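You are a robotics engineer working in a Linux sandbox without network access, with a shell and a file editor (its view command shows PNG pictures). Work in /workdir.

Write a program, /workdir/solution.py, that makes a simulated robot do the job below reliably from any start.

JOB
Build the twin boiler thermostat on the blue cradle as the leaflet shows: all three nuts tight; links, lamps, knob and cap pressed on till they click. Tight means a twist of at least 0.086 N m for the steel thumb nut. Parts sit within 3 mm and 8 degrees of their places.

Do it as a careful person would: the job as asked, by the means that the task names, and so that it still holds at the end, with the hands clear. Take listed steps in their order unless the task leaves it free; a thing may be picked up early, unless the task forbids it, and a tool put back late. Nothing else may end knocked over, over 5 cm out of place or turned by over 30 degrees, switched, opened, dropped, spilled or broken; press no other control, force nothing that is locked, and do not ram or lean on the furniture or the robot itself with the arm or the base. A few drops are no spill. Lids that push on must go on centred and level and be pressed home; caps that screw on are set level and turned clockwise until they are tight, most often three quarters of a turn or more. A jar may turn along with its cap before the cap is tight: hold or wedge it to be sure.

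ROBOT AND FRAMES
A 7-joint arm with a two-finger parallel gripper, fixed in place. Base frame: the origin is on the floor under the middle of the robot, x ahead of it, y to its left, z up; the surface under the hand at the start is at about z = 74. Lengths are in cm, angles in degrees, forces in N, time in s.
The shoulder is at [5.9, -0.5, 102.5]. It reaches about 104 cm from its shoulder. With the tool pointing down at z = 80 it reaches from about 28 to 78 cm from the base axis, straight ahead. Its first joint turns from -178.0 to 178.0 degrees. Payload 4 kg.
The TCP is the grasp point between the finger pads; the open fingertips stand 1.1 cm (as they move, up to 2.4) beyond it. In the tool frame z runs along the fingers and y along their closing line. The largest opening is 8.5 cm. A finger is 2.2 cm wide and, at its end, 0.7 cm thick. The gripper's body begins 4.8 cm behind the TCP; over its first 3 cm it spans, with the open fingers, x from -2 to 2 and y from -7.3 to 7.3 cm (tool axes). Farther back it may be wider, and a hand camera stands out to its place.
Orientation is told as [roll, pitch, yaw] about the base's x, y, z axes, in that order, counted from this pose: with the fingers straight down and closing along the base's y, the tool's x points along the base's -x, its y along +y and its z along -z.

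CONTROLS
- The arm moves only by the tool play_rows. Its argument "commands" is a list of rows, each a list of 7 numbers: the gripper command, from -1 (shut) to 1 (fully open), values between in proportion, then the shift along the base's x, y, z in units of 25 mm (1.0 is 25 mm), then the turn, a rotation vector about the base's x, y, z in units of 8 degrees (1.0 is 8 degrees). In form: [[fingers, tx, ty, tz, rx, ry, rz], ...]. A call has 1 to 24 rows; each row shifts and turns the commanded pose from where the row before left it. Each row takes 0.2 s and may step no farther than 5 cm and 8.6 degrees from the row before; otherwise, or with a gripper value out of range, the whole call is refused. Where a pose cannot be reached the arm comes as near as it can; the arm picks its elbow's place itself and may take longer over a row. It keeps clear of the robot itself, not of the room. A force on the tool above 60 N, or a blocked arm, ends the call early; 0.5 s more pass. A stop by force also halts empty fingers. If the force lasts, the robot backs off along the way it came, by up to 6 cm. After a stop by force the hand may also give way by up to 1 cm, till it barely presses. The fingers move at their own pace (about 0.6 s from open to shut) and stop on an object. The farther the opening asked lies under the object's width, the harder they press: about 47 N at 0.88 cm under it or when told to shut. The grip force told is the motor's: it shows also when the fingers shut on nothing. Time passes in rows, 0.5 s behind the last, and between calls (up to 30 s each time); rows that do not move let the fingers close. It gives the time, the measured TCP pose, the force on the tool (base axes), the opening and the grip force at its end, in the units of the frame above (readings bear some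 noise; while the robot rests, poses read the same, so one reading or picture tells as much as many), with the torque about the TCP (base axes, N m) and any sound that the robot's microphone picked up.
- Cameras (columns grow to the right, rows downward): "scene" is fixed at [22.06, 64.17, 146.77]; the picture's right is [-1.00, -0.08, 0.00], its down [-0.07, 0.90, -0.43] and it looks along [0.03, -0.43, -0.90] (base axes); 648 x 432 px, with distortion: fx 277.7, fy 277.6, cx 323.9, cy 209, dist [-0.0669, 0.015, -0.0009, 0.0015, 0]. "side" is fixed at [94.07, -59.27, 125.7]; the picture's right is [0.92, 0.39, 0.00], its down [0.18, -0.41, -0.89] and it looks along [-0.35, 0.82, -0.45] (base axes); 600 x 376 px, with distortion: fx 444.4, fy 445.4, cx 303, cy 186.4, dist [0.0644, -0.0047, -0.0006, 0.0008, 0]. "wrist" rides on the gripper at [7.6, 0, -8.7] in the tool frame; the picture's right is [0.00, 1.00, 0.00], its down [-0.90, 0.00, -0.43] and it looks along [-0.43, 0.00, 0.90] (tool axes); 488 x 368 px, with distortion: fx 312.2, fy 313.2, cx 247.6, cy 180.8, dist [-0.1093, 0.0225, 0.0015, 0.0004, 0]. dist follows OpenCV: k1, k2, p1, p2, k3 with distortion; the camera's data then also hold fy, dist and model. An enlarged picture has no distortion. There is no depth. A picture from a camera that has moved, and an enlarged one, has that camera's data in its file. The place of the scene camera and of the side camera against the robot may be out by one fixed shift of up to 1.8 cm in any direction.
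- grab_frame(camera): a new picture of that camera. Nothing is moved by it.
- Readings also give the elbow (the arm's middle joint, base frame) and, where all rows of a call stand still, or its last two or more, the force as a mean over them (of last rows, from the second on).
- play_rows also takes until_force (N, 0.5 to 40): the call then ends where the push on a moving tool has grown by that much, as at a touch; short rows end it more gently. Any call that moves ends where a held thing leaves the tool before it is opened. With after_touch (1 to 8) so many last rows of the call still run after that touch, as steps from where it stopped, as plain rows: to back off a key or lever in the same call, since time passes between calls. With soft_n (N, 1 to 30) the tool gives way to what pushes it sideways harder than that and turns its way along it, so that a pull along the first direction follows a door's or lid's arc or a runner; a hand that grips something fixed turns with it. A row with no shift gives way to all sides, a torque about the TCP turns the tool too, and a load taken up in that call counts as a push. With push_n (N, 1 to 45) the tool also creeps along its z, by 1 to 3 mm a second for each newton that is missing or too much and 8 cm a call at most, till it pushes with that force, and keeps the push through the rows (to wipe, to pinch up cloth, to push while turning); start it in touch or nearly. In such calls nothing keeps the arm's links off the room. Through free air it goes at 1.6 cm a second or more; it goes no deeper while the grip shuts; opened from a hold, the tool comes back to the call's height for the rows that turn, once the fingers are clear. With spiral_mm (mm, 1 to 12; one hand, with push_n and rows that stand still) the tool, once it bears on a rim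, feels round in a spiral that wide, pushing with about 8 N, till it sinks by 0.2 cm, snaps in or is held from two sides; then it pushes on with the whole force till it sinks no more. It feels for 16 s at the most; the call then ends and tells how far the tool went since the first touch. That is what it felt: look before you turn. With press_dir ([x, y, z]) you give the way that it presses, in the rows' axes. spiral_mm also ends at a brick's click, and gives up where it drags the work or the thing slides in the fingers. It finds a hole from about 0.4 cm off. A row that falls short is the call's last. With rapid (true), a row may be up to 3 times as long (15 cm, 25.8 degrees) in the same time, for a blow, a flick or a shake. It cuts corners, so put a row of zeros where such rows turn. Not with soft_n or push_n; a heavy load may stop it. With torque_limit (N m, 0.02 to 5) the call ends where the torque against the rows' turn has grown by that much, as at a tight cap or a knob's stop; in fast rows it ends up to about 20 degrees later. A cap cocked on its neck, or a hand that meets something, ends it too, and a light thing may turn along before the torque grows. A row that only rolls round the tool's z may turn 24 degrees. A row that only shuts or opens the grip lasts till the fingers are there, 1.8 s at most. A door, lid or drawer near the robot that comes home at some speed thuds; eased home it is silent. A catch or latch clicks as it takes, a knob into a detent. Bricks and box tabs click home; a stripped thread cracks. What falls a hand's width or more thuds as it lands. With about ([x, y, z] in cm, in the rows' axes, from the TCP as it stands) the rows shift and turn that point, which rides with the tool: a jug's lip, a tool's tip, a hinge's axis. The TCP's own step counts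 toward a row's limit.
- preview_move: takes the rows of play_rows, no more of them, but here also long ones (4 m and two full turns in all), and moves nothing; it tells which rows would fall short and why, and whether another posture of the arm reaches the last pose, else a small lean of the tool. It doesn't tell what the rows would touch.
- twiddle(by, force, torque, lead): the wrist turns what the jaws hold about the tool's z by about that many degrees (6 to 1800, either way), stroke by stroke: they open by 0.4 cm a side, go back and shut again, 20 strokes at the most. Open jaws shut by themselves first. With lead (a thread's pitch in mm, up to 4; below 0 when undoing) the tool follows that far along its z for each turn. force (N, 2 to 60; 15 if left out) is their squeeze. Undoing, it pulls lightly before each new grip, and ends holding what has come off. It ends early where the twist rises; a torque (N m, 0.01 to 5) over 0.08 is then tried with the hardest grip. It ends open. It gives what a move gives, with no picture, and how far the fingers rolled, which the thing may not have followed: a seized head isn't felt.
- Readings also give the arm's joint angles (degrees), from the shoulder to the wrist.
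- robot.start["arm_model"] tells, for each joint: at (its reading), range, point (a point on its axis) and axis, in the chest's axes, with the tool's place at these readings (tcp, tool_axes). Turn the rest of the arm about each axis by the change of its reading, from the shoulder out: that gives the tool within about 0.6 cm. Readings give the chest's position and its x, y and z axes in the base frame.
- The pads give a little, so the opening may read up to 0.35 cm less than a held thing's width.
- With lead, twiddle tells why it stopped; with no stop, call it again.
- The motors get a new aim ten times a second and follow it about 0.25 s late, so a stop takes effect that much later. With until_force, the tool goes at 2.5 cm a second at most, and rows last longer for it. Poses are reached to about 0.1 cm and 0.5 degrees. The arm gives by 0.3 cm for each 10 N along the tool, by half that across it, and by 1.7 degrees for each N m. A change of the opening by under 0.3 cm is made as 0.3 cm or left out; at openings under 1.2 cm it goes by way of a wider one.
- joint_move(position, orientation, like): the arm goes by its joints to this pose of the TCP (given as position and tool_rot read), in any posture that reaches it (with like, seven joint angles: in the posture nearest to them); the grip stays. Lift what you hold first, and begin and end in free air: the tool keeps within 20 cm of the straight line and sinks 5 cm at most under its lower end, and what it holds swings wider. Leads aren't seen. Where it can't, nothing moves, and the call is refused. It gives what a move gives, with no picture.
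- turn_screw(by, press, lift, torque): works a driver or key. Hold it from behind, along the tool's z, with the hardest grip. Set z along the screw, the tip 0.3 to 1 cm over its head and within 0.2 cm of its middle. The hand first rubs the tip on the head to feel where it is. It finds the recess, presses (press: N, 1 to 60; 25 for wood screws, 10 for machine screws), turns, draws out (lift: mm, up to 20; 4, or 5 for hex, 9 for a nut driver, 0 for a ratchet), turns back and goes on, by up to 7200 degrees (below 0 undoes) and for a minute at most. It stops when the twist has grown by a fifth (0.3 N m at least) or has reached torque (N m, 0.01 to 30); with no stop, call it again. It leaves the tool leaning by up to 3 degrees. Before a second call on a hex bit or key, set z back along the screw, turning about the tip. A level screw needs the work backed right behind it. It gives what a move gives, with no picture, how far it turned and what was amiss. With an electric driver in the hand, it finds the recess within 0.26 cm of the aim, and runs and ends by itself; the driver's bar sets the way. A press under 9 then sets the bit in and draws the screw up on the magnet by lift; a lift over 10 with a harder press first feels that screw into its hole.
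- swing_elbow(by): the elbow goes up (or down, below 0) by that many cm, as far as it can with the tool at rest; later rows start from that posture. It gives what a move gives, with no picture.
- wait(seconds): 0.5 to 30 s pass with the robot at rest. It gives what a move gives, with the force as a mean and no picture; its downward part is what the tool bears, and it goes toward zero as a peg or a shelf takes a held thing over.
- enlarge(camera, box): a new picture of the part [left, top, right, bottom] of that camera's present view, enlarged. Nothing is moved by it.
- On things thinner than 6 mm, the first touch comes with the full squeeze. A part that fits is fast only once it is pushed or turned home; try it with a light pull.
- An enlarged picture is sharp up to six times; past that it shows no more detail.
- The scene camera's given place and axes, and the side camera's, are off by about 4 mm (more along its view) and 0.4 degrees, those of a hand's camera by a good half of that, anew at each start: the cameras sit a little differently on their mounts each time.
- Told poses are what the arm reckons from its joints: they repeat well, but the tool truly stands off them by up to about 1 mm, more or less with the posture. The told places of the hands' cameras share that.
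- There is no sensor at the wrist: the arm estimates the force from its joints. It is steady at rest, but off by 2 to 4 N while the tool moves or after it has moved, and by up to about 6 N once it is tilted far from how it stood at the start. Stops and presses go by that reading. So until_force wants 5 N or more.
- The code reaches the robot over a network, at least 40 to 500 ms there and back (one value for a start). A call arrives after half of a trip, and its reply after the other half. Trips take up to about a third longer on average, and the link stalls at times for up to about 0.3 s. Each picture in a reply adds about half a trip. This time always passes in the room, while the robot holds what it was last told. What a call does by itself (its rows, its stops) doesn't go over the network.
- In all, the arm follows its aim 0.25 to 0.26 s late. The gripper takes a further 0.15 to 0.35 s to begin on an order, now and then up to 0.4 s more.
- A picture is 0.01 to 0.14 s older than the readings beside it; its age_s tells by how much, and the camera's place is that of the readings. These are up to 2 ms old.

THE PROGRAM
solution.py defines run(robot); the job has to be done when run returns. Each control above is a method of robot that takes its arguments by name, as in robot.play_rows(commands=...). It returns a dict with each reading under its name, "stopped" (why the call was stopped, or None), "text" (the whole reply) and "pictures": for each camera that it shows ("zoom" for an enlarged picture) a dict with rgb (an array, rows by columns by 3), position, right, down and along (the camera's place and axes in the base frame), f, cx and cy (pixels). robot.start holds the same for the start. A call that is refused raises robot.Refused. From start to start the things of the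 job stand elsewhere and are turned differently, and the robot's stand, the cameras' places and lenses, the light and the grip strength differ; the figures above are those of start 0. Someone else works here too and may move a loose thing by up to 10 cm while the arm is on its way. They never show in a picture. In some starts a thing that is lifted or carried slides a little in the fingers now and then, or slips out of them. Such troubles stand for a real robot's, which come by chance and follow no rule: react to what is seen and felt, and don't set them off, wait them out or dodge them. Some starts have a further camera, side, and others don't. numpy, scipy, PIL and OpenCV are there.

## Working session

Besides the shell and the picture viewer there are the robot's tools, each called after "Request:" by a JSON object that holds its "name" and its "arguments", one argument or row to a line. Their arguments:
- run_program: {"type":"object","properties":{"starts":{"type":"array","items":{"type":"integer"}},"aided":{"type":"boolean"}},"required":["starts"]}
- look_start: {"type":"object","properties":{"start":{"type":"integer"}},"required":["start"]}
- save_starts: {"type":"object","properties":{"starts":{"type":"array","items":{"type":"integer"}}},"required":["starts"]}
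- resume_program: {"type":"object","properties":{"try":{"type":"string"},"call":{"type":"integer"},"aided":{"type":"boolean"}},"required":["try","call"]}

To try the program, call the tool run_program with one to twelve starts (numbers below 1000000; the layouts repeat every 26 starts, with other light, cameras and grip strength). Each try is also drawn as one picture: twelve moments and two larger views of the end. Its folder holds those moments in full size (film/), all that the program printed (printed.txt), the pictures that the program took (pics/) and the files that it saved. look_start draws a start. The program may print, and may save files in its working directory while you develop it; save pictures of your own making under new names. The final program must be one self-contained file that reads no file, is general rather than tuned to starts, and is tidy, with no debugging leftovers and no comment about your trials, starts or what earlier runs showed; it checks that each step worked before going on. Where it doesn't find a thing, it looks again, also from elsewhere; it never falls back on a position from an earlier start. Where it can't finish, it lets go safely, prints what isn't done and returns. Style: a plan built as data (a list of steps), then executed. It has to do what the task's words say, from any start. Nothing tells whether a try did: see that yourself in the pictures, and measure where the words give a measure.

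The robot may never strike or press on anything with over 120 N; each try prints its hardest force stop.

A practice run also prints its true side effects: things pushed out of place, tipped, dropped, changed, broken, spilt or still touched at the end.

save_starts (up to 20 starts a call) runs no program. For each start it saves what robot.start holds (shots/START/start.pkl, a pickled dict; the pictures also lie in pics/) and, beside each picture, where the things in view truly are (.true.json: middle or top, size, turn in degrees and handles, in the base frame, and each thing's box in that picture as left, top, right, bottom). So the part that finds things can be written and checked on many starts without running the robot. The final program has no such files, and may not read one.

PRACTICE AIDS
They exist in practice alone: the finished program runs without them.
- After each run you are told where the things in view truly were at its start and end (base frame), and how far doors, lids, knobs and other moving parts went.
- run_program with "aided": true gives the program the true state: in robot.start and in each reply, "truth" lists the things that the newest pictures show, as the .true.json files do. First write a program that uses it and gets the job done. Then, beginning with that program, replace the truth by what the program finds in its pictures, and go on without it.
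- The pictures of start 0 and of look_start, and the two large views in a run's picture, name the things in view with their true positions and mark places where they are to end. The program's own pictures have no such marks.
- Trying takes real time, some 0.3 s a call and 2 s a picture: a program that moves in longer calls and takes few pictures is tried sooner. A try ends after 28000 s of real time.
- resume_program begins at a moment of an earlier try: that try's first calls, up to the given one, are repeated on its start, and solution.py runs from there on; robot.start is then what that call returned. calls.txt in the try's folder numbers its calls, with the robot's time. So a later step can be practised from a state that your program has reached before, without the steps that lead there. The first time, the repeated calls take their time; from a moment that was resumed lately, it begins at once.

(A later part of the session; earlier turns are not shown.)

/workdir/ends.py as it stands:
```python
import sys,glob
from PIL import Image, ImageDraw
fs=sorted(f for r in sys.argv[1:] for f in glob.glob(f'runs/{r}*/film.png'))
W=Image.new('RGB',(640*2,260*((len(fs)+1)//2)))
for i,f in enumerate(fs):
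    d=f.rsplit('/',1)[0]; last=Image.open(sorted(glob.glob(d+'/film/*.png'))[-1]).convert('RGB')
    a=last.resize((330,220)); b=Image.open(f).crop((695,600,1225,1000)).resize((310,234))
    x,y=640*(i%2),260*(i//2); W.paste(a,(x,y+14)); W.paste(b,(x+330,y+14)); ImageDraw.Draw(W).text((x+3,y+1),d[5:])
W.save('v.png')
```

Request:
{"name": "run_program", "arguments": {
  "starts": [51,52,53,54]
}}

```text
start 51: the program ran to its end; ended at 1465 s after 593 calls; force stops 0; side effects: none; picture: runs/041_start51/film.png
truly, at the start (base frame, cm): back plate middle [29.3, 46.9, 77.7], turned 135.0 degrees; brass immersion sleeve middle [46.2, 47.6, 77.0], turned -70.0 degrees; brass immersion sleeve middle [40.6, 49.1, 77.0], turned -33.0 degrees; control thermostat middle [54.9, 35.2, 75.7], turned 6.0 degrees; safety limiter middle [47.0, 36.3, 76.1], turned 74.0 degrees; clamp bar middle [41.4, 29.3, 74.4], turned 145.0 degrees; terminal block middle [70.5, 25.2, 75.7], turned -42.0 degrees; cable gland middle [78.4, 18.0, 75.4], turned -42.0 degrees; terminal block middle [74.2, 21.8, 75.7], turned -42.0 degrees; cable gland middle [82.5, 14.4, 75.4], turned -42.0 degrees; housing hood middle [93.7, 30.3, 76.8], turned -141.0 degrees; link plug middle [66.1, 20.3, 75.1], turned -42.0 degrees; link plug middle [69.8, 17.0, 75.1], turned -42.0 degrees; steel thumb nut middle [64.1, 15.9, 74.9], turned -42.0 degrees; steel thumb nut middle [68.2, 12.2, 74.9], turned -42.0 degrees; steel thumb nut middle [72.3, 8.5, 74.9], turned -42.0 degrees
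truly, at the end (base frame, cm): back plate middle [59.4, 38.2, 83.9], turned 135.0 degrees; brass immersion sleeve middle [57.4, 40.3, 79.0], turned -44.0 degrees; brass immersion sleeve middle [61.5, 36.3, 79.0], turned 15.0 degrees; control thermostat middle [57.4, 40.4, 82.6], turned -45.0 degrees; safety limiter middle [61.5, 36.3, 82.5], turned -45.0 degrees; clamp bar middle [59.4, 38.3, 85.1], turned 134.0 degrees; terminal block middle [54.1, 43.6, 82.5], turned -45.0 degrees; cable gland middle [52.4, 45.3, 82.2], turned 135.0 degrees; terminal block middle [64.7, 33.0, 82.5], turned -45.0 degrees; cable gland middle [66.4, 31.2, 82.2], turned -45.0 degrees; housing hood middle [59.4, 38.3, 84.0], turned -45.0 degrees; link plug middle [54.1, 43.6, 83.8], turned -45.0 degrees; link plug middle [64.7, 33.0, 83.8], turned -46.0 degrees; steel thumb nut middle [59.4, 38.2, 86.0], turned -143.0 degrees; steel thumb nut middle [55.3, 42.2, 87.3], turned -54.0 degrees; steel thumb nut middle [63.4, 34.2, 87.3], turned -116.0 degrees

start 52: the program ran to its end; ended at 1401 s after 616 calls; force stops 0; side effects: none; picture: runs/041_start52/film.png
truly, at the start (base frame, cm): back plate middle [29.0, 36.9, 77.7], turned 128.0 degrees; brass immersion sleeve middle [59.4, 25.0, 77.8], turned -51.0 degrees; brass immersion sleeve middle [33.6, 43.7, 77.0], turned -80.0 degrees; control thermostat middle [47.4, 21.1, 75.7], turned -171.0 degrees; safety limiter middle [67.5, 4.8, 76.1], turned 144.0 degrees; clamp bar middle [49.1, 62.2, 74.4], turned 39.0 degrees; terminal block middle [71.3, 8.1, 75.7], turned -44.0 degrees; cable gland middle [79.0, 0.7, 75.4], turned -44.0 degrees; terminal block middle [74.9, 4.6, 75.7], turned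 -44.0 degrees; cable gland middle [83.0, -3.1, 75.4], turned -44.0 degrees; housing hood middle [96.3, 16.9, 76.8], turned -55.0 degrees; link plug middle [67.3, 2.8, 75.1], turned -36.0 degrees; link plug middle [70.4, -0.1, 75.1], turned -44.0 degrees; steel thumb nut middle [64.6, -1.0, 74.9], turned -44.0 degrees; steel thumb nut middle [68.6, -4.8, 74.9], turned -44.0 degrees; steel thumb nut middle [72.6, -8.6, 74.9], turned -44.0 degrees
truly, at the end (base frame, cm): back plate middle [59.4, 24.1, 83.9], turned 135.0 degrees; brass immersion sleeve middle [57.4, 26.1, 79.0], turned 15.0 degrees; brass immersion sleeve middle [61.5, 22.1, 79.0], turned -46.0 degrees; control thermostat middle [57.4, 26.2, 82.6], turned -46.0 degrees; safety limiter middle [61.5, 22.1, 82.5], turned 135.0 degrees; clamp bar middle [59.4, 24.1, 85.1], turned -45.0 degrees; terminal block middle [54.1, 29.4, 82.5], turned 135.0 degrees; cable gland middle [52.3, 31.1, 82.2], turned 135.0 degrees; terminal block middle [64.7, 18.8, 82.5], turned -45.0 degrees; cable gland middle [66.4, 17.1, 82.2], turned -44.0 degrees; housing hood middle [59.4, 24.1, 84.0], turned -45.0 degrees; link plug middle [54.1, 29.4, 83.8], turned 138.0 degrees; link plug middle [64.7, 18.8, 83.8], turned -45.0 degrees; steel thumb nut middle [59.4, 24.1, 86.0], turned -80.0 degrees; steel thumb nut middle [55.3, 28.1, 87.3], turned -51.0 degrees; steel thumb nut middle [63.4, 20.0, 87.3], turned -50.0 degrees

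start 53: the program ran to its end; ended at 1397 s after 588 calls; force stops 0; side effects: none; picture: runs/041_start53/film.png
truly, at the start (base frame, cm): back plate middle [40.5, 29.9, 77.7], turned 116.0 degrees; brass immersion sleeve middle [35.2, 61.2, 77.0], turned -157.0 degrees; brass immersion sleeve middle [28.7, 65.9, 77.0], turned -48.0 degrees; control thermostat middle [37.8, 43.8, 75.7], turned 122.0 degrees; safety limiter middle [41.2, 17.9, 76.1], turned 39.0 degrees; clamp bar middle [29.0, 54.8, 74.4], turned 139.0 degrees; terminal block middle [67.7, 8.6, 75.7], turned -42.0 degrees; cable gland middle [75.7, 1.4, 75.4], turned -42.0 degrees; terminal block middle [71.4, 5.2, 75.7], turned -42.0 degrees; cable gland middle [79.7, -2.3, 75.4], turned -42.0 degrees; housing hood middle [85.4, 20.3, 76.8], turned 57.0 degrees; link plug middle [63.4, 3.7, 75.1], turned -42.0 degrees; link plug middle [67.1, 0.4, 75.1], turned -42.0 degrees; steel thumb nut middle [61.3, -0.8, 74.9], turned -42.0 degrees; steel thumb nut middle [65.4, -4.4, 74.9], turned -42.0 degrees; steel thumb nut middle [69.5, -8.1, 74.9], turned -42.0 degrees
truly, at the end (base frame, cm): back plate middle [55.9, 27.5, 83.9], turned -45.0 degrees; brass immersion sleeve middle [53.9, 29.7, 79.0], turned -105.0 degrees; brass immersion sleeve middle [58.0, 25.6, 79.0], turned 15.0 degrees; control thermostat middle [53.9, 29.7, 82.6], turned -45.0 degrees; safety limiter middle [58.0, 25.6, 82.5], turned -45.0 degrees; clamp bar middle [55.9, 27.6, 85.1], turned 135.0 degrees; terminal block middle [50.5, 32.9, 82.5], turned 135.0 degrees; cable gland middle [48.8, 34.6, 82.2], turned 135.0 degrees; terminal block middle [61.1, 22.3, 82.5], turned -45.0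 degrees; cable gland middle [62.8, 20.6, 82.2], turned -45.0 degrees; housing hood middle [55.9, 27.7, 84.0], turned -45.0 degrees; link plug middle [50.5, 32.9, 83.8], turned -45.0 degrees; link plug middle [61.1, 22.3, 83.8], turned -45.0 degrees; steel thumb nut middle [55.9, 27.5, 86.0], turned -146.0 degrees; steel thumb nut middle [51.8, 31.6, 87.3], turned -112.0 degrees; steel thumb nut middle [59.9, 23.5, 87.3], turned -53.0 degrees
reset cap: the cap does not go into its place

start 54: the program ran to its end; ended at 240 s after 96 calls; force stops 0; side effects: none; picture: runs/041_start54/film.png
truly, at the start (base frame, cm): back plate middle [18.1, 42.8, 77.7], turned -3.0 degrees; brass immersion sleeve middle [7.2, 71.6, 77.0], turned 71.0 degrees; brass immersion sleeve middle [33.6, 20.7, 77.0], turned -66.0 degrees; control thermostat middle [46.4, 40.2, 75.7], turned 80.0 degrees; safety limiter middle [44.5, 48.3, 76.1], turned -164.0 degrees; clamp bar middle [4.2, 53.8, 74.4], turned 149.0 degrees; terminal block middle [51.7, 20.4, 75.7], turned -45.0 degrees; cable gland middle [59.2, 12.9, 75.4], turned -45.0 degrees; terminal block middle [55.2, 16.9, 75.7], turned -45.0 degrees; cable gland middle [63.1, 9.0, 75.4], turned -45.0 degrees; housing hood middle [65.5, 21.0, 76.8], turned -45.0 degrees; link plug middle [47.1, 15.8, 75.1], turned -45.0 degrees; link plug middle [50.6, 12.3, 75.1], turned -45.0 degrees; steel thumb nut middle [44.8, 11.4, 74.9], turned -45.0 degrees; steel thumb nut middle [48.7, 7.6, 74.9], turned -45.0 degrees; steel thumb nut middle [52.6, 3.7, 74.9], turned -45.0 degrees
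truly, at the end (base frame, cm): back plate middle [45.6, 45.8, 78.2], turned -14.0 degrees; brass immersion sleeve middle [7.2, 71.6, 77.0], turned 71.0 degrees; brass immersion sleeve middle [33.6, 20.7, 77.0], turned -66.0 degrees; control thermostat middle [48.0, 38.5, 75.7], turned -76.0 degrees; safety limiter middle [44.9, 50.8, 76.1], turned -127.0 degrees; clamp bar middle [4.2, 53.8, 74.4], turned 149.0 degrees; terminal block middle [51.7, 20.4, 75.7], turned -45.0 degrees; cable gland middle [59.2, 12.9, 75.4], turned -45.0 degrees; terminal block middle [55.2, 16.9, 75.7], turned -45.0 degrees; cable gland middle [63.1, 9.0, 75.4], turned -45.0 degrees; housing hood middle [65.5, 21.0, 76.8], turned -45.0 degrees; link plug middle [47.1, 15.8, 75.1], turned -45.0 degrees; link plug middle [50.6, 12.3, 75.1], turned -45.0 degrees; steel thumb nut middle [44.8, 11.4, 74.9], turned -45.0 degrees; steel thumb nut middle [48.7, 7.6, 74.9], turned -45.0 degrees; steel thumb nut middle [52.6, 3.7, 74.9], turned -45.0 degrees
back plate: the plate slipped out of the fingers
back plate: the plate cannot be taken where it lies
back plate: the plate cannot be taken where it lies
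back plate: the plate cannot be taken where it lies
back plate: the plate cannot be taken where it lies
back plate: the plate cannot be taken where it lies
back plate: the plate cannot be taken where it lies
back plate: the plate cannot be taken where it lies
back plate: the plate cannot be taken where it lies
back plate: the plate cannot be taken where it lies
back plate: the plate cannot be taken where it lies
back plate: the plate cannot be taken where it lies
Not done: back plate, left sleeve, right sleeve, left gland, right gland, left terminal block, right terminal block, left link, right link, control thermostat, safety limiter, clamp bar, middle nut, hood, left nut, right nut, green lamp, red lamp, knob, reset cap
```

```bash
cd /workdir && python3 ends.py 041 && ls runs/041_start54/pics | tail -20 && cat runs/041_start54/calls.txt | tail -62 | tr '\n' ';'
```

```text
094_zoom.json
094_zoom.png
096_zoom.json
096_zoom.png
099_zoom.json
099_zoom.png
101_zoom.json
101_zoom.png
104_zoom.json
104_zoom.png
106_zoom.json
106_zoom.png
109_zoom.json
109_zoom.png
111_zoom.json
111_zoom.png
114_zoom.json
114_zoom.png
116_zoom.json
116_zoom.png
35 71.3 s play_rows;36 74.6 s play_rows;37 74.7 s enlarge;38 77.0 s play_rows;39 80.6 s play_rows;40 82.2 s play_rows;41 82.3 s enlarge;42 82.5 s enlarge;43 82.7 s enlarge;44 91.2 s play_rows;45 91.3 s enlarge;46 95.8 s play_rows;47 95.9 s enlarge;48 99.2 s play_rows;49 99.3 s enlarge;50 103.1 s play_rows;51 103.2 s enlarge;52 106.4 s play_rows;53 106.5 s enlarge;54 110.5 s play_rows;55 110.6 s enlarge;56 122.2 s play_rows;57 122.3 s enlarge;58 126.6 s play_rows;59 126.7 s enlarge;60 134.4 s play_rows;61 134.5 s enlarge;62 138.8 s play_rows;63 138.9 s enlarge;64 146.5 s play_rows;65 146.6 s enlarge;66 151.0 s play_rows;67 151.1 s enlarge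;68 158.7 s play_rows;69 158.8 s enlarge;70 163.0 s play_rows;71 163.1 s enlarge;72 171.2 s play_rows;73 171.3 s enlarge;74 175.7 s play_rows;75 175.8 s enlarge;76 183.0 s play_rows;77 183.1 s enlarge;78 187.4 s play_rows;79 187.5 s enlarge;80 195.2 s play_rows;81 195.3 s enlarge;82 199.7 s play_rows;83 199.8 s enlarge;84 207.3 s play_rows;85 207.4 s enlarge;86 211.7 s play_rows;87 211.8 s enlarge;88 219.7 s play_rows;89 219.8 s enlarge;90 224.2 s play_rows;91 224.3 s enlarge;92 231.9 s play_rows;93 232.0 s enlarge;94 236.2 s play_rows;95 236.4 s enlarge;96 239.5 s play_rows;
```

View /workdir/v.png

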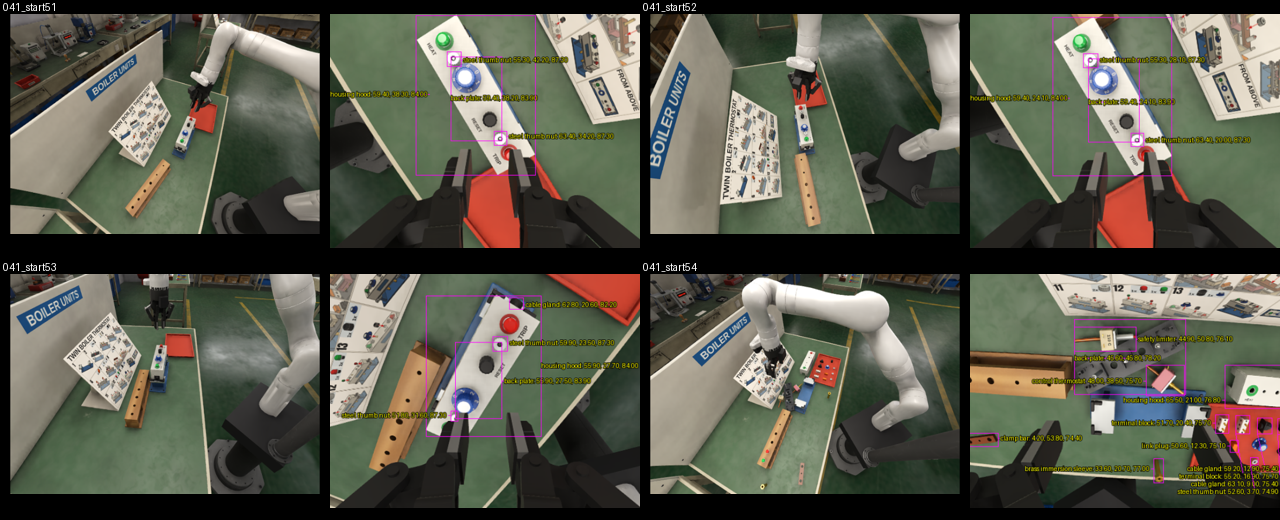

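View /workdir/runs/041_start54/film.png

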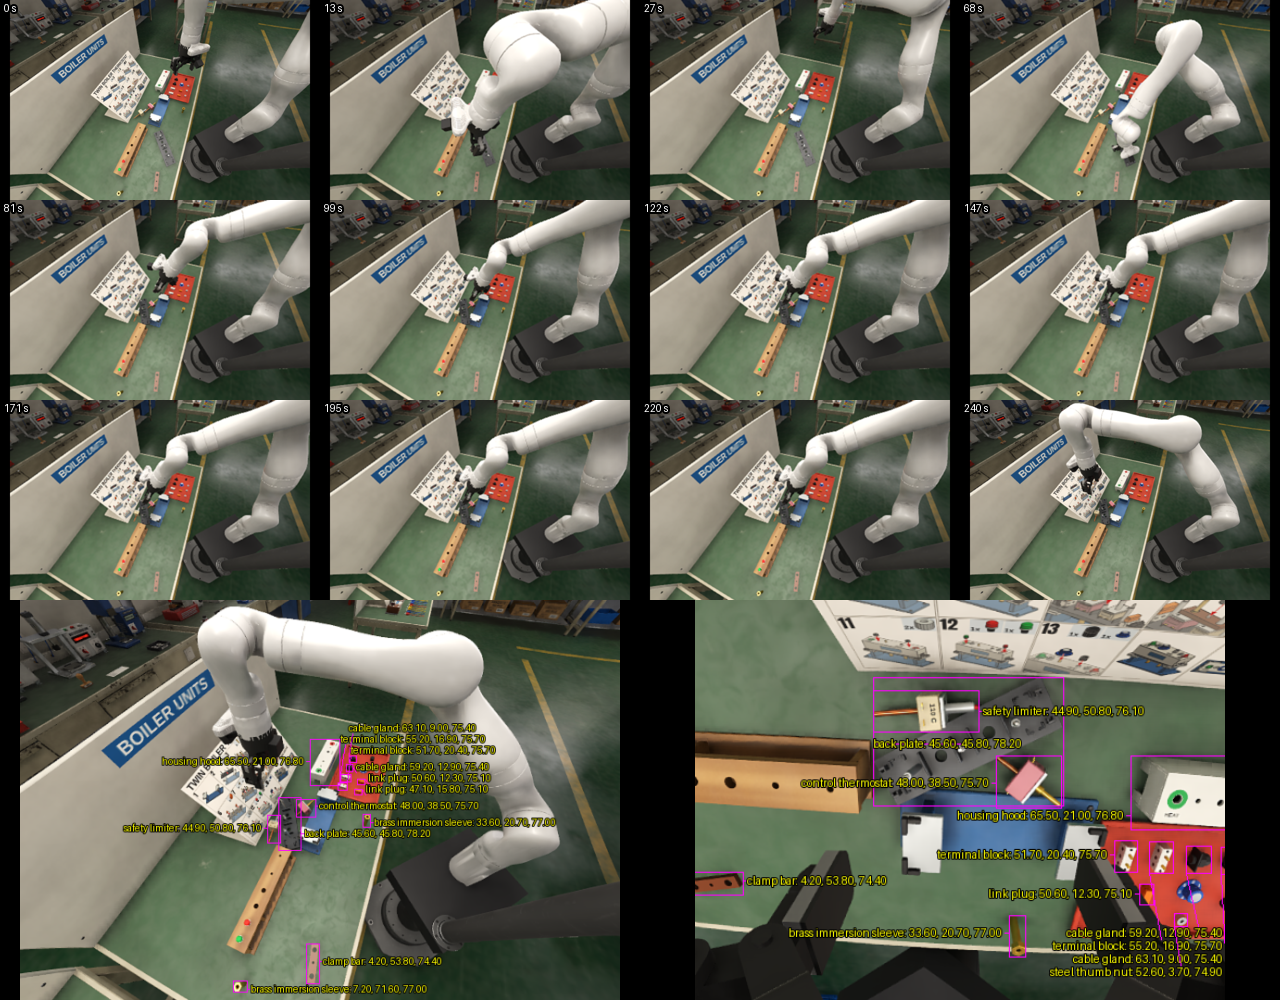

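```bash
cd /workdir && cat src/h_handling.py
```

```text
# ---------------------------------------------------------------------------------------------
# Taking things and putting them down
# ---------------------------------------------------------------------------------------------
DROP = 0.25          # how far above its place a thing may be let go


class Handler(Lookout):
    """Brings loose things to a seat or out of the way."""

    def choose_grip(self, thing, seat, things):
        """The grip and its width with which to take a thing from among these things, if there is one."""
        if way_out(thing, things) is None or hardship(thing.name, thing.pose, bodies(things, [thing])) >= 30:
            return None, None
        choice, rise = (np.inf,), depth_in(thing, things) + 1.5
        if seat:
            choice = Prospects(thing, things, seat, []).best_grip(rise, thing.shunned)
        if choice[0] > REGRIP + 3:
            choice = Prospects(thing, things, seat, stations(thing, things)).best_grip(rise, thing.shunned)
        return choice[1:]

    def make_room(self, thing, seat):
        """Does something about a thing that cannot be taken as it lies."""
        if thing.shunned:
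            thing.shunned = []
            return
        neighbours = [(gap((thing.shape, thing.pose), (t.shape, t.pose), 6), t) for t in self.loose() if t is not thing]
        neighbours = [t for space, t in sorted(neighbours, key=lambda pair: pair[0]) if space < 6]
        for gone in [[t] for t in neighbours] + [neighbours] * (len(neighbours) > 1):
            if self.choose_grip(thing, seat, [t for t in self.things if t not in gone])[0] is not None:
                for other in gone:
                    if self.choose_grip(other, None, self.things)[0] is not None:
                        self.carry(other, None)
                        return
        self.drag(thing)

    def drag(self, thing):
        """Slides a thing to where it is easier to take, pushed from behind or under the fingertips."""
        arm, plan = self.arm, best_drag(thing, self.things, self.drags)
        if plan is None:
            thing.examined = False
            raise Trouble(f"the {thing.name} cannot be taken where it lies")
        tool, opening, way, pressing = plan
        planned, arm.opening, thing.examined = thing.pose, max(opening, 3.0 * pressing), False
        self.drags.append(plan)
        self.travel(raised(tool, tool[2, 3] + 5) if pressing else tool @ shift(z=-5))
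        if pressing and not (self.relocate(thing) and distance(thing.pose, planned) < 1):
            return
        arm.grip(opening)
        thing.dragged_from.append(thing.pose)
        if pressing:
            self.travel(moved(tool, thing.pose[:3, 3] - planned[:3, 3] + 1.2 * Z))
            motion = arm.drag(way[1:])
        else:
            motion = arm.shove(tool, way[-1])
        thing.pose = moved(motion @ thing.pose, (thing.pose - motion @ thing.pose)[2, 3] * Z)

    def line_up(self, thing, seat):
        """Brings the open fingers over a thing, and gives the grip and its width."""
        for attempt in range(7):
            if not thing.examined:
                self.examine(thing)
            grip, width = self.choose_grip(thing, seat, self.things)
            if grip is None:
                self.make_room(thing, seat)
                continue
            planned, self.arm.opening = thing.pose @ grip, width + SPARE
            thing.shunned.append(planned)
            self.travel(planned @ shift(z=-5))
            thing.shunned.pop()
            if not self.relocate(thing):
                thing.examined, thing.shunned = False, thing.shunned + [planned] * attempt
            elif (distance(thing.pose @ grip, planned) < 1.0 and norm(turn_between(thing.pose @ grip, planned)) < 30
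                  and np.isfinite(crowding(thing.pose @ grip, width, self.others(thing), 1.5))):
                return grip, width
        raise Trouble(f"no way is found to take the {thing.name}")

    def take(self, thing, seat):
        """Takes hold of a thing in a way that suits the seat, and lifts it."""
        arm, (grip, width) = self.arm, self.line_up(thing, seat)
        tool = thing.pose @ grip
        arm.follow([tool @ shift(z=-2.5)])
        met = arm.follow([tool], stride=0.5, until_force=9)
        if not met:
            arm.grip(width - 0.9)
        if met or abs(arm.width - width + 0.05) > 0.3:
            empty = arm.width < width - 0.7
            arm.grip(width + SPARE)
            self.back_off()
            if empty and thing.shunned:
                self.mirages.append(thing)
                self.lose(thing, thing.middle)
            thing.examined, thing.shunned = False, thing.shunned + [tool]
            raise Trouble(f"the fingers did not close on the {thing.name} as they should")
        self.hold = Hold(thing, grip @ shift(*(inv(tool) @ arm.tool)[:3, 3] * [1, 0, 1]), width)
        thing.shunned = []
        self.lift(way_out(thing, self.things, tool, width))

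    def lift(self, shifts):
        """Lifts the thing just taken by these shifts; past an overhang it feels its way, and gives up if it snags."""
        arm, thing, tool = self.arm, self.hold.thing, self.arm.aim
        way = [moved(tool, by) for by in shifts or [0.5 * Z]]
        arm.follow(way, stride=1.0)
        tight = shifts is None or len(shifts) > 1 and norm(shifts[-1][:2]) > 0
        snagged = tight and arm.follow([moved(arm.aim, 5 * Z)], 0.5, until_force=9)
        self.check_hold()
        if snagged:
            arm.follow([way[-1], moved(way[-1], (tool[2, 3] - way[-1][2, 3] + 0.3) * Z)], 0.5, until_force=9)
            self.let_go(moved(thing.pose, (way[-1] - tool)[:3, 3] * [1, 1, 0]))
            self.back_off()
            thing.examined = False
            raise Trouble(f"the {thing.name} catches on something above it")

    def choose_place(self, seat):
        """The place to which the held thing goes next, and its pose there: at worst, back where it was."""
        thing, grip, width = self.hold
        if seat:
            cost, place, T = Prospects(thing, self.things, seat, []).best_place(grip, width, drop=DROP)
            if cost < REGRIP + 3:
                return place, T
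        for goal in [seat] * bool(seat) + [None]:
            prospects = Prospects(thing, self.things, goal, stations(thing, self.things))
            _, place, T = prospects.best_place(grip, width, drop=DROP)
            if place:
                return place, T
        return Place(thing.pose, depth_in(thing, self.things)), thing.pose

    def bring(self, seat):
        """Carries the held thing over the seat, or over a place on the way to it, and lines it up."""
        thing = self.hold.thing
        history = thing.put_down
        for _ in range(3):
            thing.put_down = history
            place, T = self.choose_place(seat)
            hover, twin = moved(T, (place.stroke + 1.5) * Z) @ self.hold.grip, inv(place.pose) @ T
            thing.put_down = history + [T] * (place is not seat)
            if place.holder:
                aside = [raised(moved(hover @ shift(0, 12 * s, -2), Z), hover[2, 3]) for s in BOTH]
                if thing.shape.radius > 8 or not self.measure_holder(place.holder, [hover], 0.54):
                    self.measure_holder(place.holder, [T for T in aside if self.room_at(T) > 1], 0.4)
            self.travel(hover)
            self.measure_hold()
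            T = place.pose @ twin
            release = moved(T, (place.drop + DROP) * Z) @ self.hold.grip
            if np.isfinite(crowding(release, self.hold.width, self.others(), place.stroke)):
                break
        for height, stride in ((1.2, 1.0), (0.35, 0.5)):
            self.arm.follow([moved(T, (place.stroke + height) * Z) @ self.hold.grip], stride)
            self.check_hold()
        return place, T

    def height_over(self, T):
        return (self.arm.tool @ inv(self.hold.grip))[2, 3] - T[2, 3]

    def lower(self, T, stroke):
        """Lowers the held thing till it touches, and tells how far above the pose T it has stopped."""
        arm = self.arm
        for height, stride in [(stroke - 0.7, 0.15), (0.3, 0.5)] * bool(stroke > 2) + [(-0.6, 0.15)]:
            if self.height_over(T) > height + 0.1:
                if arm.follow([moved(arm.aim, (height - self.height_over(T)) * Z)], stride, until_force=7):
                    break
        self.check_hold()
        return self.height_over(T)

    def insert(self, T, stroke, proud):
        """Lowers the held thing to about that far above the pose T, feeling its way in if it catches.

        A thing that is well in but stops a little higher may only have slid in the fingers.
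        """
        left = self.lower(T, stroke)
        if left < proud or self.arm.clicked:
            return
        for _ in range(3):
            guided = self.arm.feel_in(0.2)
            self.arm.ease_off(self.arm.clicked or self.height_over(T) < proud)
            before, left = left, self.lower(T, stroke)
            if self.arm.clicked:
                return
            if left < proud + 0.15 * guided or left > before - 0.1:
                break
        if left > np.clip(0.75 * stroke, proud, proud + 0.45) or stroke and self.gone_astray(moved(T, left * Z)):
            self.draw_back(T, stroke)

    def gone_astray(self, T):
        """Tells if the held thing shows beside the pose T, and if so takes it to lie that way in the fingers."""
        thing, grip, width = self.hold
        sight, tool = self.eye.look_at(thing.shape, T), self.arm.tool
        fit = find_pose(thing.shape, T, [sight], Leeway([0.4, 0.4, 0.04, 4, 4, 3]), self.others())
        off = (apply(fit.pose, thing.shape.middle) - apply(T, thing.shape.middle)) * [1, 1, 0]
        astray = norm(off) > 0.3 and fit.quality > CLEAR
        if astray:
            self.hold = Hold(thing, inv(moved(tool @ inv(grip), 0.15 * unit(off))) @ tool, width)
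        return astray

    def draw_back(self, T, stroke, upside_down=False):
        """Lifts the held thing off a place into which it does not go.

        One that has tumbled, looks nearly alike both ways and is refused twice is taken to be upside down.
        """
        (thing, grip, width), left = self.hold, self.height_over(T)
        self.arm.follow([moved(self.arm.aim, (stroke + 1.5 - left) * Z)], stride=1.0)
        thing.refusals += 1
        if upside_down or thing.tumbled and thing.kind.turned_over == "nearly" and thing.refusals % 2 == 0:
            thing.pose, self.hold = thing.pose @ overturn(thing.name), Hold(thing, overturn(thing.name) @ grip, width)
            raise Trouble(f"the {thing.name} seems to be upside down")
        raise Trouble(f"the {thing.name} does not go into its place")

    def let_go(self, T):
        """Opens the fingers, wide where there is room, so that they do not brush the thing as they leave."""
        (thing, _, width), others = self.hold, self.others()
        way = [self.arm.tool @ shift(z=-back) for back in (0, 1.5, 4)]
        roomy = [spare for spare in (1.6, 1.1) if all(room(hand_shape(width + spare), P, others) > 0.3 for P in way)]
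        self.arm.grip(width + max(roomy, default=0.7))
        thing.pose, self.hold = T, None

    def back_off(self):
        self.arm.follow([self.arm.tool @ shift(z=-5)], stride=1.5)

    def carry(self, thing, seat):
        """Takes a thing over its seat, by way of other places if it has to be taken anew; with no seat, aside."""
        for _ in range(4):
            if not self.hold:
                self.take(thing, seat)
            place, T = self.bring(seat)
            if place is seat:
                return T
            self.insert(T, place.stroke, 0.6 if place.holder else 2.0)
            self.let_go(T)
            self.back_off()
            if seat is None:
                return T
        raise Trouble(f"the {thing.name} could not be turned the right way")
```

```bash
cd /workdir && cat src/e_planning.py
```

```text
# ---------------------------------------------------------------------------------------------
# Choosing grips, places to regrip, and routes
# ---------------------------------------------------------------------------------------------
SPARE = 1.0          # how much wider than a thing the fingers open round it
REGRIP = 6.0         # the cost of putting a thing down to take it anew
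Grips = namedtuple("Grips", "poses widths costs")


@functools.lru_cache(maxsize=None)
def swept_hand(width):
    """The room that the hand takes as it shuts on that width."""
    reach = shift(z=fingertip(width) - fingertip(width + SPARE))
    return Shape([s.placed(reach) for s in fingers(width + SPARE) + pads(width + SPARE)] + pads(width) + WRIST)


@functools.lru_cache(maxsize=None)
def feelers(shape):
    """A few points of the hand that stand for all of it in a quick test, the foremost first."""
    points = np.vstack([shape.points, shape.wire[shape.wire[:, 2] > -9]])
    points = points[np.argsort(-points[:, 2] - 0.7 * np.abs(points[:, 0]), kind="stable")]
    return points[spaced(points * np.where(points[:, 2:] > -2, 1, 0.4), 0.6, 170)].astype(np.float32)


def blocked(hand, poses, obstacles, room):
    """For many tool poses, a quick test of whether the hand runs into something."""
    hit = np.zeros(len(poses), bool)
    for shape, T in obstacles:
        reach = shape.radius + 7 + 2 * (apply(T, shape.points)[:, 2].max() - TABLE)
        near = ~hit & (np.linalg.norm(poses[:, :3, 3] - apply(T, shape.middle), axis=1) < reach)
        if not near.any():
            continue
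        points = apply((inv(T) @ poses[near]).astype(np.float32), feelers(hand))
        close = ((points > shape.low - room) & (points < shape.high + room)).all(-1)
        if close.any():
            close[close] = shape.distance(points[close]) < room
            hit[near] = close.any(1)
    return hit


def bites(face, tool, centre):
    """Places of the pad's tip (across, along) on a face, each with the cost of its hold."""
    axes = [np.linspace(a, b, int((b - a) / 0.12) + 1) for a, b in face]
    x, _, z = ((np.array(list(itertools.product(*axes))) - face.mean(1)) @ tool).T
    weight = ((centre - face.mean(1)) @ tool)[[0, 2]]
    for across in (0, -0.6, 0.6, -2, 2, -4, 4, -8, 8):
        band = np.abs(x - across) < 1.1
        for along in z[band].min() + np.array([0.4, 0.6, 0.8, 1.0, 1.3, 1.7, 2.2, 2.8, 3.4]) if band.any() else ():
            out_x, out_z = np.abs(x - across) - 0.61, z - along + 0.49
            depth = 0.49 - np.hypot(out_x.clip(0), out_z.clip(0)) - np.maximum(out_x, out_z).clip(None, 0)
            if depth.max() > 0.3 and along < z[band].max() + 0.9:
                touch = np.c_[x, z][depth > 0]
                spread = 0.15 + norm(touch.std(0))
                yield across, along, (0.4 / depth.max() + 0.3 / spread + 0.25 * norm(touch.mean(0) - weight) / spread
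                                      + abs(touch[:, 0].mean() - across))


@functools.lru_cache(maxsize=None)
def grips(name):
    """All ways to hold a thing, as tool poses in its frame; its twins give the rest."""
    found = []
    for axis, width, face in KINDS[name].pinches:
        closing, poses, costs = Y if axis is None else axis, [], []
        for tilt in range(-180, 180, 15):
            along = apply(turn(closing, tilt), X if closing[2] else -Z)
            tool = np.c_[np.cross(closing, along), closing, along]
            for across, depth, cost in bites(face, tool, mass_centre(name)):
                poses.append(pose(tool, face.mean(1) + tool @ [across, 0, depth - fingertip(width)]))
                costs.append(cost)
        for spin in range(0, 360 // len(twins(name)), 15 if axis is None else 180):
            middle = shift(*face.mean(1))
            turned = middle @ turn(Z, spin) @ inv(middle) @ np.array(poses)
            free = ~blocked(hand_shape(width + 0.3), shift(z=TABLE) @ turned, [(SHAPES[name], shift(z=TABLE))], 0.03)
            found.append((turned[free], np.full(free.sum(), width), np.array(costs)[free]))
    return Grips(*map(np.concatenate, zip(*found)))


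def efforts(name, held, at, obstacles, lean=None):
    """The cost, by twin and grip, of holding a thing at a pose; a seat allows the tool a given lean."""
    tools = (at @ twins(name))[:, None] @ held.poses
    tilt = np.degrees(np.arccos(np.clip(-tools[..., 2, 2], -1, 1)))
    cost = np.where(tilt < (lean or 76), (tilt / (lean / 2 if lean else 50)) ** 2, np.inf)
    for width in set(held.widths):
        hand, live = swept_hand(width), np.isfinite(cost) & (held.widths == width)
        poses = tools[live]
        extra = 2 * strain(poses)
        extra[(poses[:, 2, :3] @ hand.points.T).min(1, initial=9) + poses[:, 2, 3] < TABLE + 0.1] = np.inf
        free = np.isfinite(extra)
        extra[free] += np.where(blocked(hand, poses[free], obstacles, 0.08), np.inf, 0)
        cost[live] += extra
    return cost


def room(shape, T, obstacles, far=1.0):
    """The least room round a shape at a pose."""
    far = min(far, lowest(shape, T) - TABLE)
    for obstacle in obstacles:
        far = gap((shape, T), obstacle, far) if far > 0 else far
    return far


def crowding(tool, width, obstacles, stroke):
    """The exact cost of what stands near the hand, as it comes along its axis and leaves upward."""
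    least = 0.4
    for T in (tool, tool @ shift(z=-1.5), tool @ shift(z=-4), moved(tool, 1.5 * Z), moved(tool, stroke * Z)):
        least = room(swept_hand(width), T, obstacles, least)
        if least < 0.08 or not np.isfinite(strain(T)):
            return np.inf
    return 3 * (0.4 - least)


def holders(thing, things):
    """The things in whose holes a thing stands, or on whose pins."""
    return [t for t in things if t is not thing and (t.built_in or t.name == "rack") and abs(thing.pose[2, 2]) > 0.9
            and gap((thing.shape, thing.pose), (t.shape, t.pose)) < -0.15]


def depth_in(thing, things):
    """How far a thing must rise to be free of its holders."""
    return max([0] + [t.pose[2, 3] + t.shape.high[2] - lowest(thing.shape, thing.pose) for t in holders(thing, things)])


def way_out(thing, things, tool=None, width=None):
    """The shifts that lift a thing to where nothing is over it, or None if it is shut in."""
    if holders(thing, things):
        return [(depth_in(thing, things) + 1.5) * thing.pose[:3, 2] * np.sign(thing.pose[2, 2])]
    movers = [(thing.shape, thing.pose)] + ([] if tool is None else [(hand_shape(width), tool)])
    pairs = [(shape, T, other, gap((shape, T), other)) for shape, T in movers
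             for other in bodies(things, [thing]) if gap((shape, moved(T, 3 * Z)), other, 6) < 6]
    asides = [apply(turn(Z, bearing), [far, 0, lift])
              for far, lift, bearing in [(0, 0.5, 0), *itertools.product((1, 2, 3.5), (0.5, 1.5), range(0, 360, 45))]]
    for most, aside in itertools.product((0.5, 0.05), asides):
        way = [aside * [k, k, 1] for k in (1, 0.5, 0)] + [aside + rise * Z for rise in (3, 2, 1, 0.5, 4, 5, 6)]
        if all(gap((shape, moved(T, by)), other) > min(now - 0.1 + 0.15 * max(norm(by) - 1, 0), most)
               for by in way for shape, T, other, now in pairs):
            return [aside[2] * Z, aside, aside + Z]
    return None


class Place(namedtuple("Place", "spot stroke lean holder sweep drop toll", defaults=[None, None, 0, 0.0, 0.0])):
    """Where to put a thing: on the bench or on a holder.

    The stroke is how far above its spot the thing starts to meet what is there, and it may fall
    by the drop. The tool may lean by so much, and must be free to turn the thing by the sweep.
    """

    @property
    def pose(self):
        return self.holder.pose @ self.spot if self.holder else self.spot


def stations(thing, things):
    """Free places on the bench and in the rack where a thing can be let go."""
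    name, shape, others = thing.name, thing.shape, bodies(things, [thing])

    def toll(T):
        """What it costs to put the thing down as it was put down before."""
        return sum(2.0 * same_side_up(name, T, old) + 4.0 * (distance(T, old) < 3 and angle(T[:3, 2], old[:3, 2]) < 20)
                   for old in thing.put_down)

    grid = np.array([(x, y, TABLE + 0.15) for x in range(-20, 90, 2) for y in range(-30, 90, 2)], float)
    free = np.min([s.distance(apply(inv(T), grid)) for s, T in others] + [inland(grid, things) - 6], axis=0)
    worth = (np.minimum(free, shape.radius + 6) - 0.12 * np.abs(np.linalg.norm((grid - SHOULDER)[:, :2], axis=1) - 56)
             - 0.03 * np.linalg.norm(grid - thing.middle, axis=1))
    grid = grid[np.argsort(-worth)]
    places = []
    for (x, y, _), rest in itertools.product(grid[spaced(grid, 5, 6 if shape.radius > 8 else 2)], rests(name)):
        period = 360 // len(twins(name)) if abs(rest.pose[2, 2]) > 0.99 else 360
        for yaw in range(0, period, 15 if shape.radius > 8 else 30):
            T = turn(Z, yaw) @ rest.pose
            T = moved(T, [x, y, TABLE] - apply(T, shape.middle) * [1, 1, 0])
            if (min(gap((shape, T), other, 1.5) for other in others) > 1.2
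                    and inland(apply(T, shape.points[::4]), things).min() > 4):
                drop = min(0.02 * rest.steadiness, 0.5)
                places.append(Place(T, 0.0, drop=drop, toll=1 + 15 / rest.steadiness + toll(T)))
    for rack in (t for t in things if t.name == "rack"):
        for x, z in RACK_HOLES.get(name, ()):
            for yaw in range(0, 360 // len(twins(name)), 90):
                spot = shift(x, 0, z) @ turn(Z, yaw)
                if room(shape, rack.pose @ shift(z=0.5) @ spot, bodies(things, [thing, rack])) > 0.3:
                    stroke = rack.shape.high[2] - lowest(shape, spot)
                    places.append(Place(spot, stroke, holder=rack, drop=0.3, toll=toll(rack.pose @ spot)))
    return places


def alike(A, B, degrees):
    """Whether two tool poses point and close nearly alike."""
    return angle(A[:3, 2], B[:3, 2]) < degrees and abs(A[:3, 1] @ B[:3, 1]) > np.cos(np.radians(degrees))


class Prospects:
    """Where a thing can go next on its way to a seat, and what each grip is worth for that."""

    def __init__(self, thing, things, seat, detours):
        self.thing, self.obstacles, self.grips = thing, bodies(things, [thing]), grips(thing.name)
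        self.places = [seat] * bool(seat) + detours
        self.costs = np.array([self.efforts(place, place.drop, place is seat or place.holder) for place in self.places])
        self.costs = self.costs.reshape(-1, len(self.grips.costs))
        self.onward = tolls = np.array([place.toll for place in self.places])
        if seat and detours:
            taking = np.array([self.efforts(place, 0.0, True) for place in detours]) + self.grips.costs
            self.onward = np.r_[0, np.full(len(detours), np.inf)]
            for _ in range(4):
                self.onward[1:] = REGRIP + tolls[1:] + (taking + self.worth()).min(1)

    def efforts(self, place, drop, crowded):
        obstacles = self.obstacles if crowded else []
        return efforts(self.thing.name, self.grips, shift(z=drop) @ place.pose, obstacles, place.lean).min(0)

    def worth(self):
        return (self.costs + self.onward[:, None]).min(0, initial=np.inf)

    def best_place(self, grip, width, hints=None, drop=0.0):
        """The cheapest place for the thing held like this, as (cost, place, the thing's pose there).

        The thing may be let go higher than its place allows by the drop.
        """
        name, held = self.thing.name, Grips(grip[None], np.array([width]), None)
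        hints = self.onward if hints is None else hints + self.onward
        best, tries = (np.inf, None, None), 0
        for k in np.argsort(hints):
            place = self.places[k]
            if hints[k] >= best[0] or tries > 12:
                break
            above = shift(z=place.drop + drop)
            costs = efforts(name, held, above @ place.pose, [], place.lean and place.lean + 10)[:, 0] + self.onward[k]
            for twin in np.argsort(costs):
                if costs[twin] < best[0]:
                    T, tries = place.pose @ twins(name)[twin], tries + 0.25
                    tools = [above @ T @ turn(Z, -a) @ grip for a in range(0, place.sweep + 1, 50)]
                    cost = costs[twin] + max(crowding(tool, width, self.obstacles, place.stroke + 1.5) + strain(tool)
                                             for tool in tools)
                    best = min(best, (cost, place, T), key=lambda option: option[0])
        return best

    def best_grip(self, stroke, shunned=()):
        """The cheapest way to take the thing, as (cost, grip, width)."""
        thing, held = self.thing, self.grips
        now = efforts(thing.name, held, thing.pose, self.obstacles) + held.costs
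        hopes = now + self.worth()
        best, verdicts, checks = (np.inf, None, None), {}, 0
        for twin, g in zip(*np.unravel_index(np.argsort(hopes, axis=None)[:6000], hopes.shape)):
            if hopes[twin, g] >= best[0] - 0.2 or checks > (150 if np.isfinite(best[0]) else 1500):
                break
            grip, width = twins(thing.name)[twin] @ held.poses[g], held.widths[g]
            if verdicts.get(g) == np.inf or any(alike(thing.pose @ grip, T, 6 + 6 * len(shunned)) for T in shunned):
                continue
            cost, checks = now[twin, g] + crowding(thing.pose @ grip, width, self.obstacles, stroke), checks + 1
            if cost < best[0] and g not in verdicts:
                fits = gap((hand_shape(width + 0.3), grip), (thing.shape, np.eye(4))) > 0.03
                verdicts[g] = self.best_place(grip, width, self.costs[:, g])[0] if fits else np.inf
            if cost < best[0]:
                best = min(best, (cost + verdicts[g], grip, width), key=lambda option: option[0])
        return best


@functools.lru_cache(maxsize=None)
def hand_slants(spin_step):
    """Many orientations of the tool, and what each costs."""
    angles = list(itertools.product(range(0, 71, 10), range(0, 360, 15), range(0, 360, spin_step)))
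    return (np.array([turn(Z, bearing) @ turn(Y, tilt) @ DOWN @ turn(Z, spin) for tilt, bearing, spin in angles]),
            np.array([(tilt / 40) ** 2 + 0.3 * bool(spin % 180) for tilt, _, spin in angles]))


def feasible(hand, tools, pains, thing, obstacles):
    """Of tool poses at a thing, those that the arm reaches and that leave room; the easiest come first."""
    pains = pains + 2 * strain(tools) + strain(shift(z=2) @ tools)
    tools = tools[np.argsort(pains)[:np.isfinite(pains).sum()]]
    tools = tools[(tools[:, 2, :3] @ hand.points.T).min(1, initial=9) + tools[:, 2, 3] > TABLE + 0.15]
    tools = tools[~blocked(hand, tools, obstacles, 0.15)]
    return tools[~blocked(hand, tools @ shift(z=-0.4), [(thing.shape, thing.pose)], 0.05)]


def holds_on_top(thing, opening, obstacles):
    """Poses in which both fingertips bear on a thing's top, over its foot."""
    hand, shape, T = hand_shape(opening), thing.shape, thing.pose
    corners, centre = apply(T, shape.points), apply(T, mass_centre(thing.name))
    foot = cv2.convexHull(corners[corners[:, 2] < corners[:, 2].min() + 0.45, :2].astype(np.float32))
    points = apply(T, shape.skin[0][shape.skin[1] @ T[2, :3] > 0.9])
    inside = np.array([cv2.pointPolygonTest(foot, (x, y), True) for x, y, _ in points])
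    costs = 0.1 * np.linalg.norm(points - centre, axis=1) - 3 * inside.clip(None, 1 + opening / 4)
    order = [k for k in np.argsort(costs) if inside[k] > opening / 4 - 0.3]
    order = [order[i] for i in spaced(points[order], 0.2 + shape.radius / 8, 8)]
    tools, pains = [], []
    for R, pain in zip(*hand_slants(180 if opening else 45)):
        tips = apply(R, hand.points)
        tips = tips[tips[:, 2] < tips[:, 2].min() + 0.05]
        for k in order:
            if not opening or shape.distance(apply(inv(T), tips - tips.mean(0) + points[k] - 0.3 * Z)).max() < -0.2:
                tools.append(moved(R, points[k] - tips.mean(0)))
                pains.append(costs[k] + pain + 8 * abs(R[2, 1]))
    return feasible(hand, np.reshape(tools, (-1, 4, 4)), np.array(pains), thing, obstacles)


def holds_behind(thing, direction, obstacles):
    """Poses in which the shut fingertips stand behind a thing, ready to push it in a level direction."""
    hand, (turns, costs), frame = hand_shape(0.0), hand_slants(45), np.c_[direction, np.cross(Z, direction), Z]
    body = apply(thing.pose, thing.shape.skin[0]) @ frame
    middle, floor, top = apply(thing.pose, mass_centre(thing.name)) @ frame[:, 1], body[:, 2].min(), body[:, 2].max()
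    tips = apply(turns, hand.wire[hand.wire[:, 2] > fingertip(0) - 2][::2]) @ frame
    sole, tools, pains = tips[..., 2].min(1), [], []
    for rise in (0.25, min(0.62 * (top - floor), 1.5)):
        front = np.where(tips[..., 2] < sole[:, None] + top - floor - rise, tips[..., 0], -np.inf)
        lead = front > front.max(1, keepdims=True) - 0.25
        rear = body[(np.abs(body[:, 1] - middle) < 1.1) & (body[:, 2] > floor + rise), 0].min(initial=body[:, 0].max())
        for aside in (0, -0.7, 0.7):
            across = middle + aside - (tips[..., 1] * lead).sum(1) / lead.sum(1)
            tools.append(turns.copy())
            tools[-1][:, :3, 3] = np.c_[rear - 0.15 - front.max(1), across, floor + rise - sole] @ frame.T
            pains.append(costs + 0.5 * rise + abs(aside))
    tools = feasible(hand, np.concatenate(tools), np.concatenate(pains), thing, obstacles)
    return tools[~blocked(hand, tools @ shift(z=-3), [(thing.shape, thing.pose), *obstacles], 0.1)]


def hardship(name, T, obstacles, tries=0):
    """The cost of taking a thing at a pose, by the quick test or by so many exact ones.

    Where it cannot be taken, the cost falls toward the middle of the arm's reach.
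    """
    held = grips(name)
    costs = efforts(name, held, T, obstacles) + held.costs
    best = zip(*np.unravel_index(np.argsort(costs, axis=None)[:tries], costs.shape))
    exact = [costs[twin, g] + crowding(T @ twins(name)[twin] @ held.poses[g], held.widths[g], obstacles, 1.5)
             for twin, g in best if np.isfinite(costs[twin, g])]
    return min(*(exact or [costs.min()]), 30 + abs(norm(T[:3, 3] - SHOULDER) - 65) / 2)


def slides(thing, things, curls):
    """The free ways for a thing to slide, straight or turning by so many degrees a cm, as motions a cm apart."""
    shape, T = thing.shape, moved(thing.pose, 0.1 * Z)
    floors = [(other, min(gap((shape, T), other), 0.5) - 0.15) for other in bodies(things, [thing])]
    for curl, bearing in itertools.product(curls, range(0, 360, 20 if any(curls) else 10)):
        way = [np.eye(4)]
        for far in range(1, 25 if any(curls) else 16):
            motion = moved(spun(np.eye(4), curl * far * Z, thing.middle), apply(turn(Z, bearing), far * X))
            if (inland(apply(motion, thing.middle), things) < min(5, inland(thing.middle, things))
                    or any(gap((shape, motion @ T), other) < least - 0.03 * far for other, least in floors)):
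                break
            way = way + [motion]
            if far in (2, 3, 5, 8, 11, 15, 19, 24):
                yield way, curl


Drag = namedtuple("Drag", "tool opening way pressing")


def best_drag(thing, things, tried):
    """How to slide a thing to where it is easier to take, but not as was tried before."""
    name, obstacles, height = thing.name, bodies(things, [thing]), np.ptp(apply(thing.pose, thing.shape.points)[:, 2])
    opening = 4.0 if thing.shape.radius > 8 and len(holds_on_top(thing, 4.0, obstacles)) else 0.0
    on_top = holds_on_top(thing, opening, obstacles)
    behind = functools.lru_cache(maxsize=None)(lambda *direction: holds_behind(thing, direction, obstacles))

    def cost(way, curl, tries=0):
        ends = [way[-1], way[int(0.75 * (len(way) - 1))]]
        been = sum(distance(T, ends[0] @ thing.pose) + norm(turn_between(T, ends[0] @ thing.pose)) / 3 < 2.5
                   for T in thing.dragged_from)
        return (max(hardship(name, M @ thing.pose, obstacles, tries) for M in ends)
                + len(way) * (0.15 + 0.05 * abs(curl)) + 3 * been)

    def drags(way, curl):
        kinds = [(on_top, opening, True)] + [(behind(*way[1][:3, 3]), 0.0, False)] * (not curl)
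        for tools, width, pressing in kinds:
            hand, motions = hand_shape(width), way[::-2] + [shift(z=3) @ M for M in (way[0], way[-1])] * pressing
            for M in motions:
                tools = tools[np.isfinite(strain(M @ tools))]
                tools = tools[~blocked(hand, M @ tools, obstacles, 0.15)]
            for tool in tools[:12]:
                if (gap((hand, moved(tool, 0.3 * pressing * Z)), (thing.shape, thing.pose)) > 0.1
                        and all(room(hand, M @ tool, obstacles) > 0.12 for M in motions)):
                    again = sum(old.pressing == pressing and distance(old.tool, tool) < 2.5
                                and 1 + (angle(old.way[1][:3, 3], way[1][:3, 3]) < 35) for old in tried)
                    doubt = height / 2 + 8 * abs(tool[2, 1]) if pressing else 1 + thing.shape.radius / 3
                    yield doubt + 2 * again, Drag(tool, width, way, pressing)
                    break

    options = [(cost(*slide), slide) for slide in slides(thing, things, (0, -1.5, 1.5, -3, 3) if opening else (0,))]
    best = (hardship(name, thing.pose, obstacles, 10) + 8, None)
    for hope, slide in sorted(options, key=lambda option: option[0])[:90]:
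        for toll, drag in drags(*slide) if hope < best[0] else ():
            best = min(best, (cost(*slide, 10) + toll, drag), key=lambda option: option[0])
    return best[1]


def wrist_path(poses):
    """Tool poses, a row apart, that take the wrist and its joints evenly through the given poses."""
    def coordinates(T):
        x, y, z = T[:3, 3] - HAND * T[:3, 2] - SHOULDER
        return np.r_[np.hypot(x, y), z, posture(T)[1]]

    path = []
    for A, B in zip(poses, poses[1:]):
        if A is B:
            continue
        a, b = coordinates(A), coordinates(B)
        count = int(max(distance(A, B) / 3, np.abs(a - b).max() / 7)) + 1
        for radius, z, *angles in np.linspace(a, b, count + 1)[1:-1]:
            R = orientation(angles)
            path.append(pose(R, SHOULDER + apply(turn(Z, angles[0]), [radius, 0, z]) + HAND * R[:, 2]))
        path.append(B)
    return path


def raised(T, height):
    """The tool pose with its TCP at least that high, drawn in and set upright as far as the arm asks."""
    T = moved(T, max(height - T[2, 3], 0) * Z)
    for _ in range(20):
        wrist = T[:3, 3] - HAND * T[:3, 2] - SHOULDER
        beyond = norm(wrist[:2]) - np.sqrt(max(72.5 ** 2 - wrist[2] ** 2, 30 ** 2))
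        near = moved(T, -max(beyond, 0) * unit(wrist * [1, 1, 0]))
        if supple(near, 0):
            break
        T = spun(T, 0.12 * swing(T[:3, 2], -Z), T[:3, 3])
    return near


def clearance(movers, obstacles, T):
    """The least room, up to 2 cm, round what goes with the tool. Movers are (shape, pose on the tool) pairs."""
    return min(room(shape, T @ on_tool, obstacles, 2.0) for shape, on_tool in movers)


def route(start, goal, movers, obstacles):
    """A clear way for the tool, as low as may be."""
    margin = functools.partial(clearance, movers, obstacles)

    def drawn_in(T, by):
        return moved(T, -by * unit((T[:3, 3] - SHOULDER) * [1, 1, 0]))

    def need(T, most):
        return min([2.0] + [min(m, most) - 0.1 + 0.15 * norm(T[:2, 3] - end[:2, 3]) for end, m in ends])

    ends = [(T, margin(T)) for T in (start, goal)]
    heights = [(h, h) for h in (0, 12, 15, 18, 21, 24, 28, 33, 40, 48)]
    if len(movers) > 1:
        heights += itertools.permutations((7, 10, 13, 16, 19, 22), 2)
    sidesteps = [moved(start, apply(turn(Z, bearing), 2 * X)) for bearing in range(0, 360, 45)]
    for first in [start] + sorted((T for T in sidesteps if margin(T) > 0.15), key=margin, reverse=True):
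        for most, inward, pair in itertools.product((2.0, 0.5, 0.15), (0, 6, 14), sorted(heights, key=sum)):
            high = [raised(T, TABLE + height) for T, height in zip((first, goal), pair)]
            path = wrist_path([start, first, high[0], *(drawn_in(T, inward) for T in high if inward), high[1], goal])
            if (most < 0.2 or all(supple(T, 4) for T in path)) and all(margin(T) >= need(T, most) for T in path):
                return path
    raise Trouble("there is no clear way for the hand")
```

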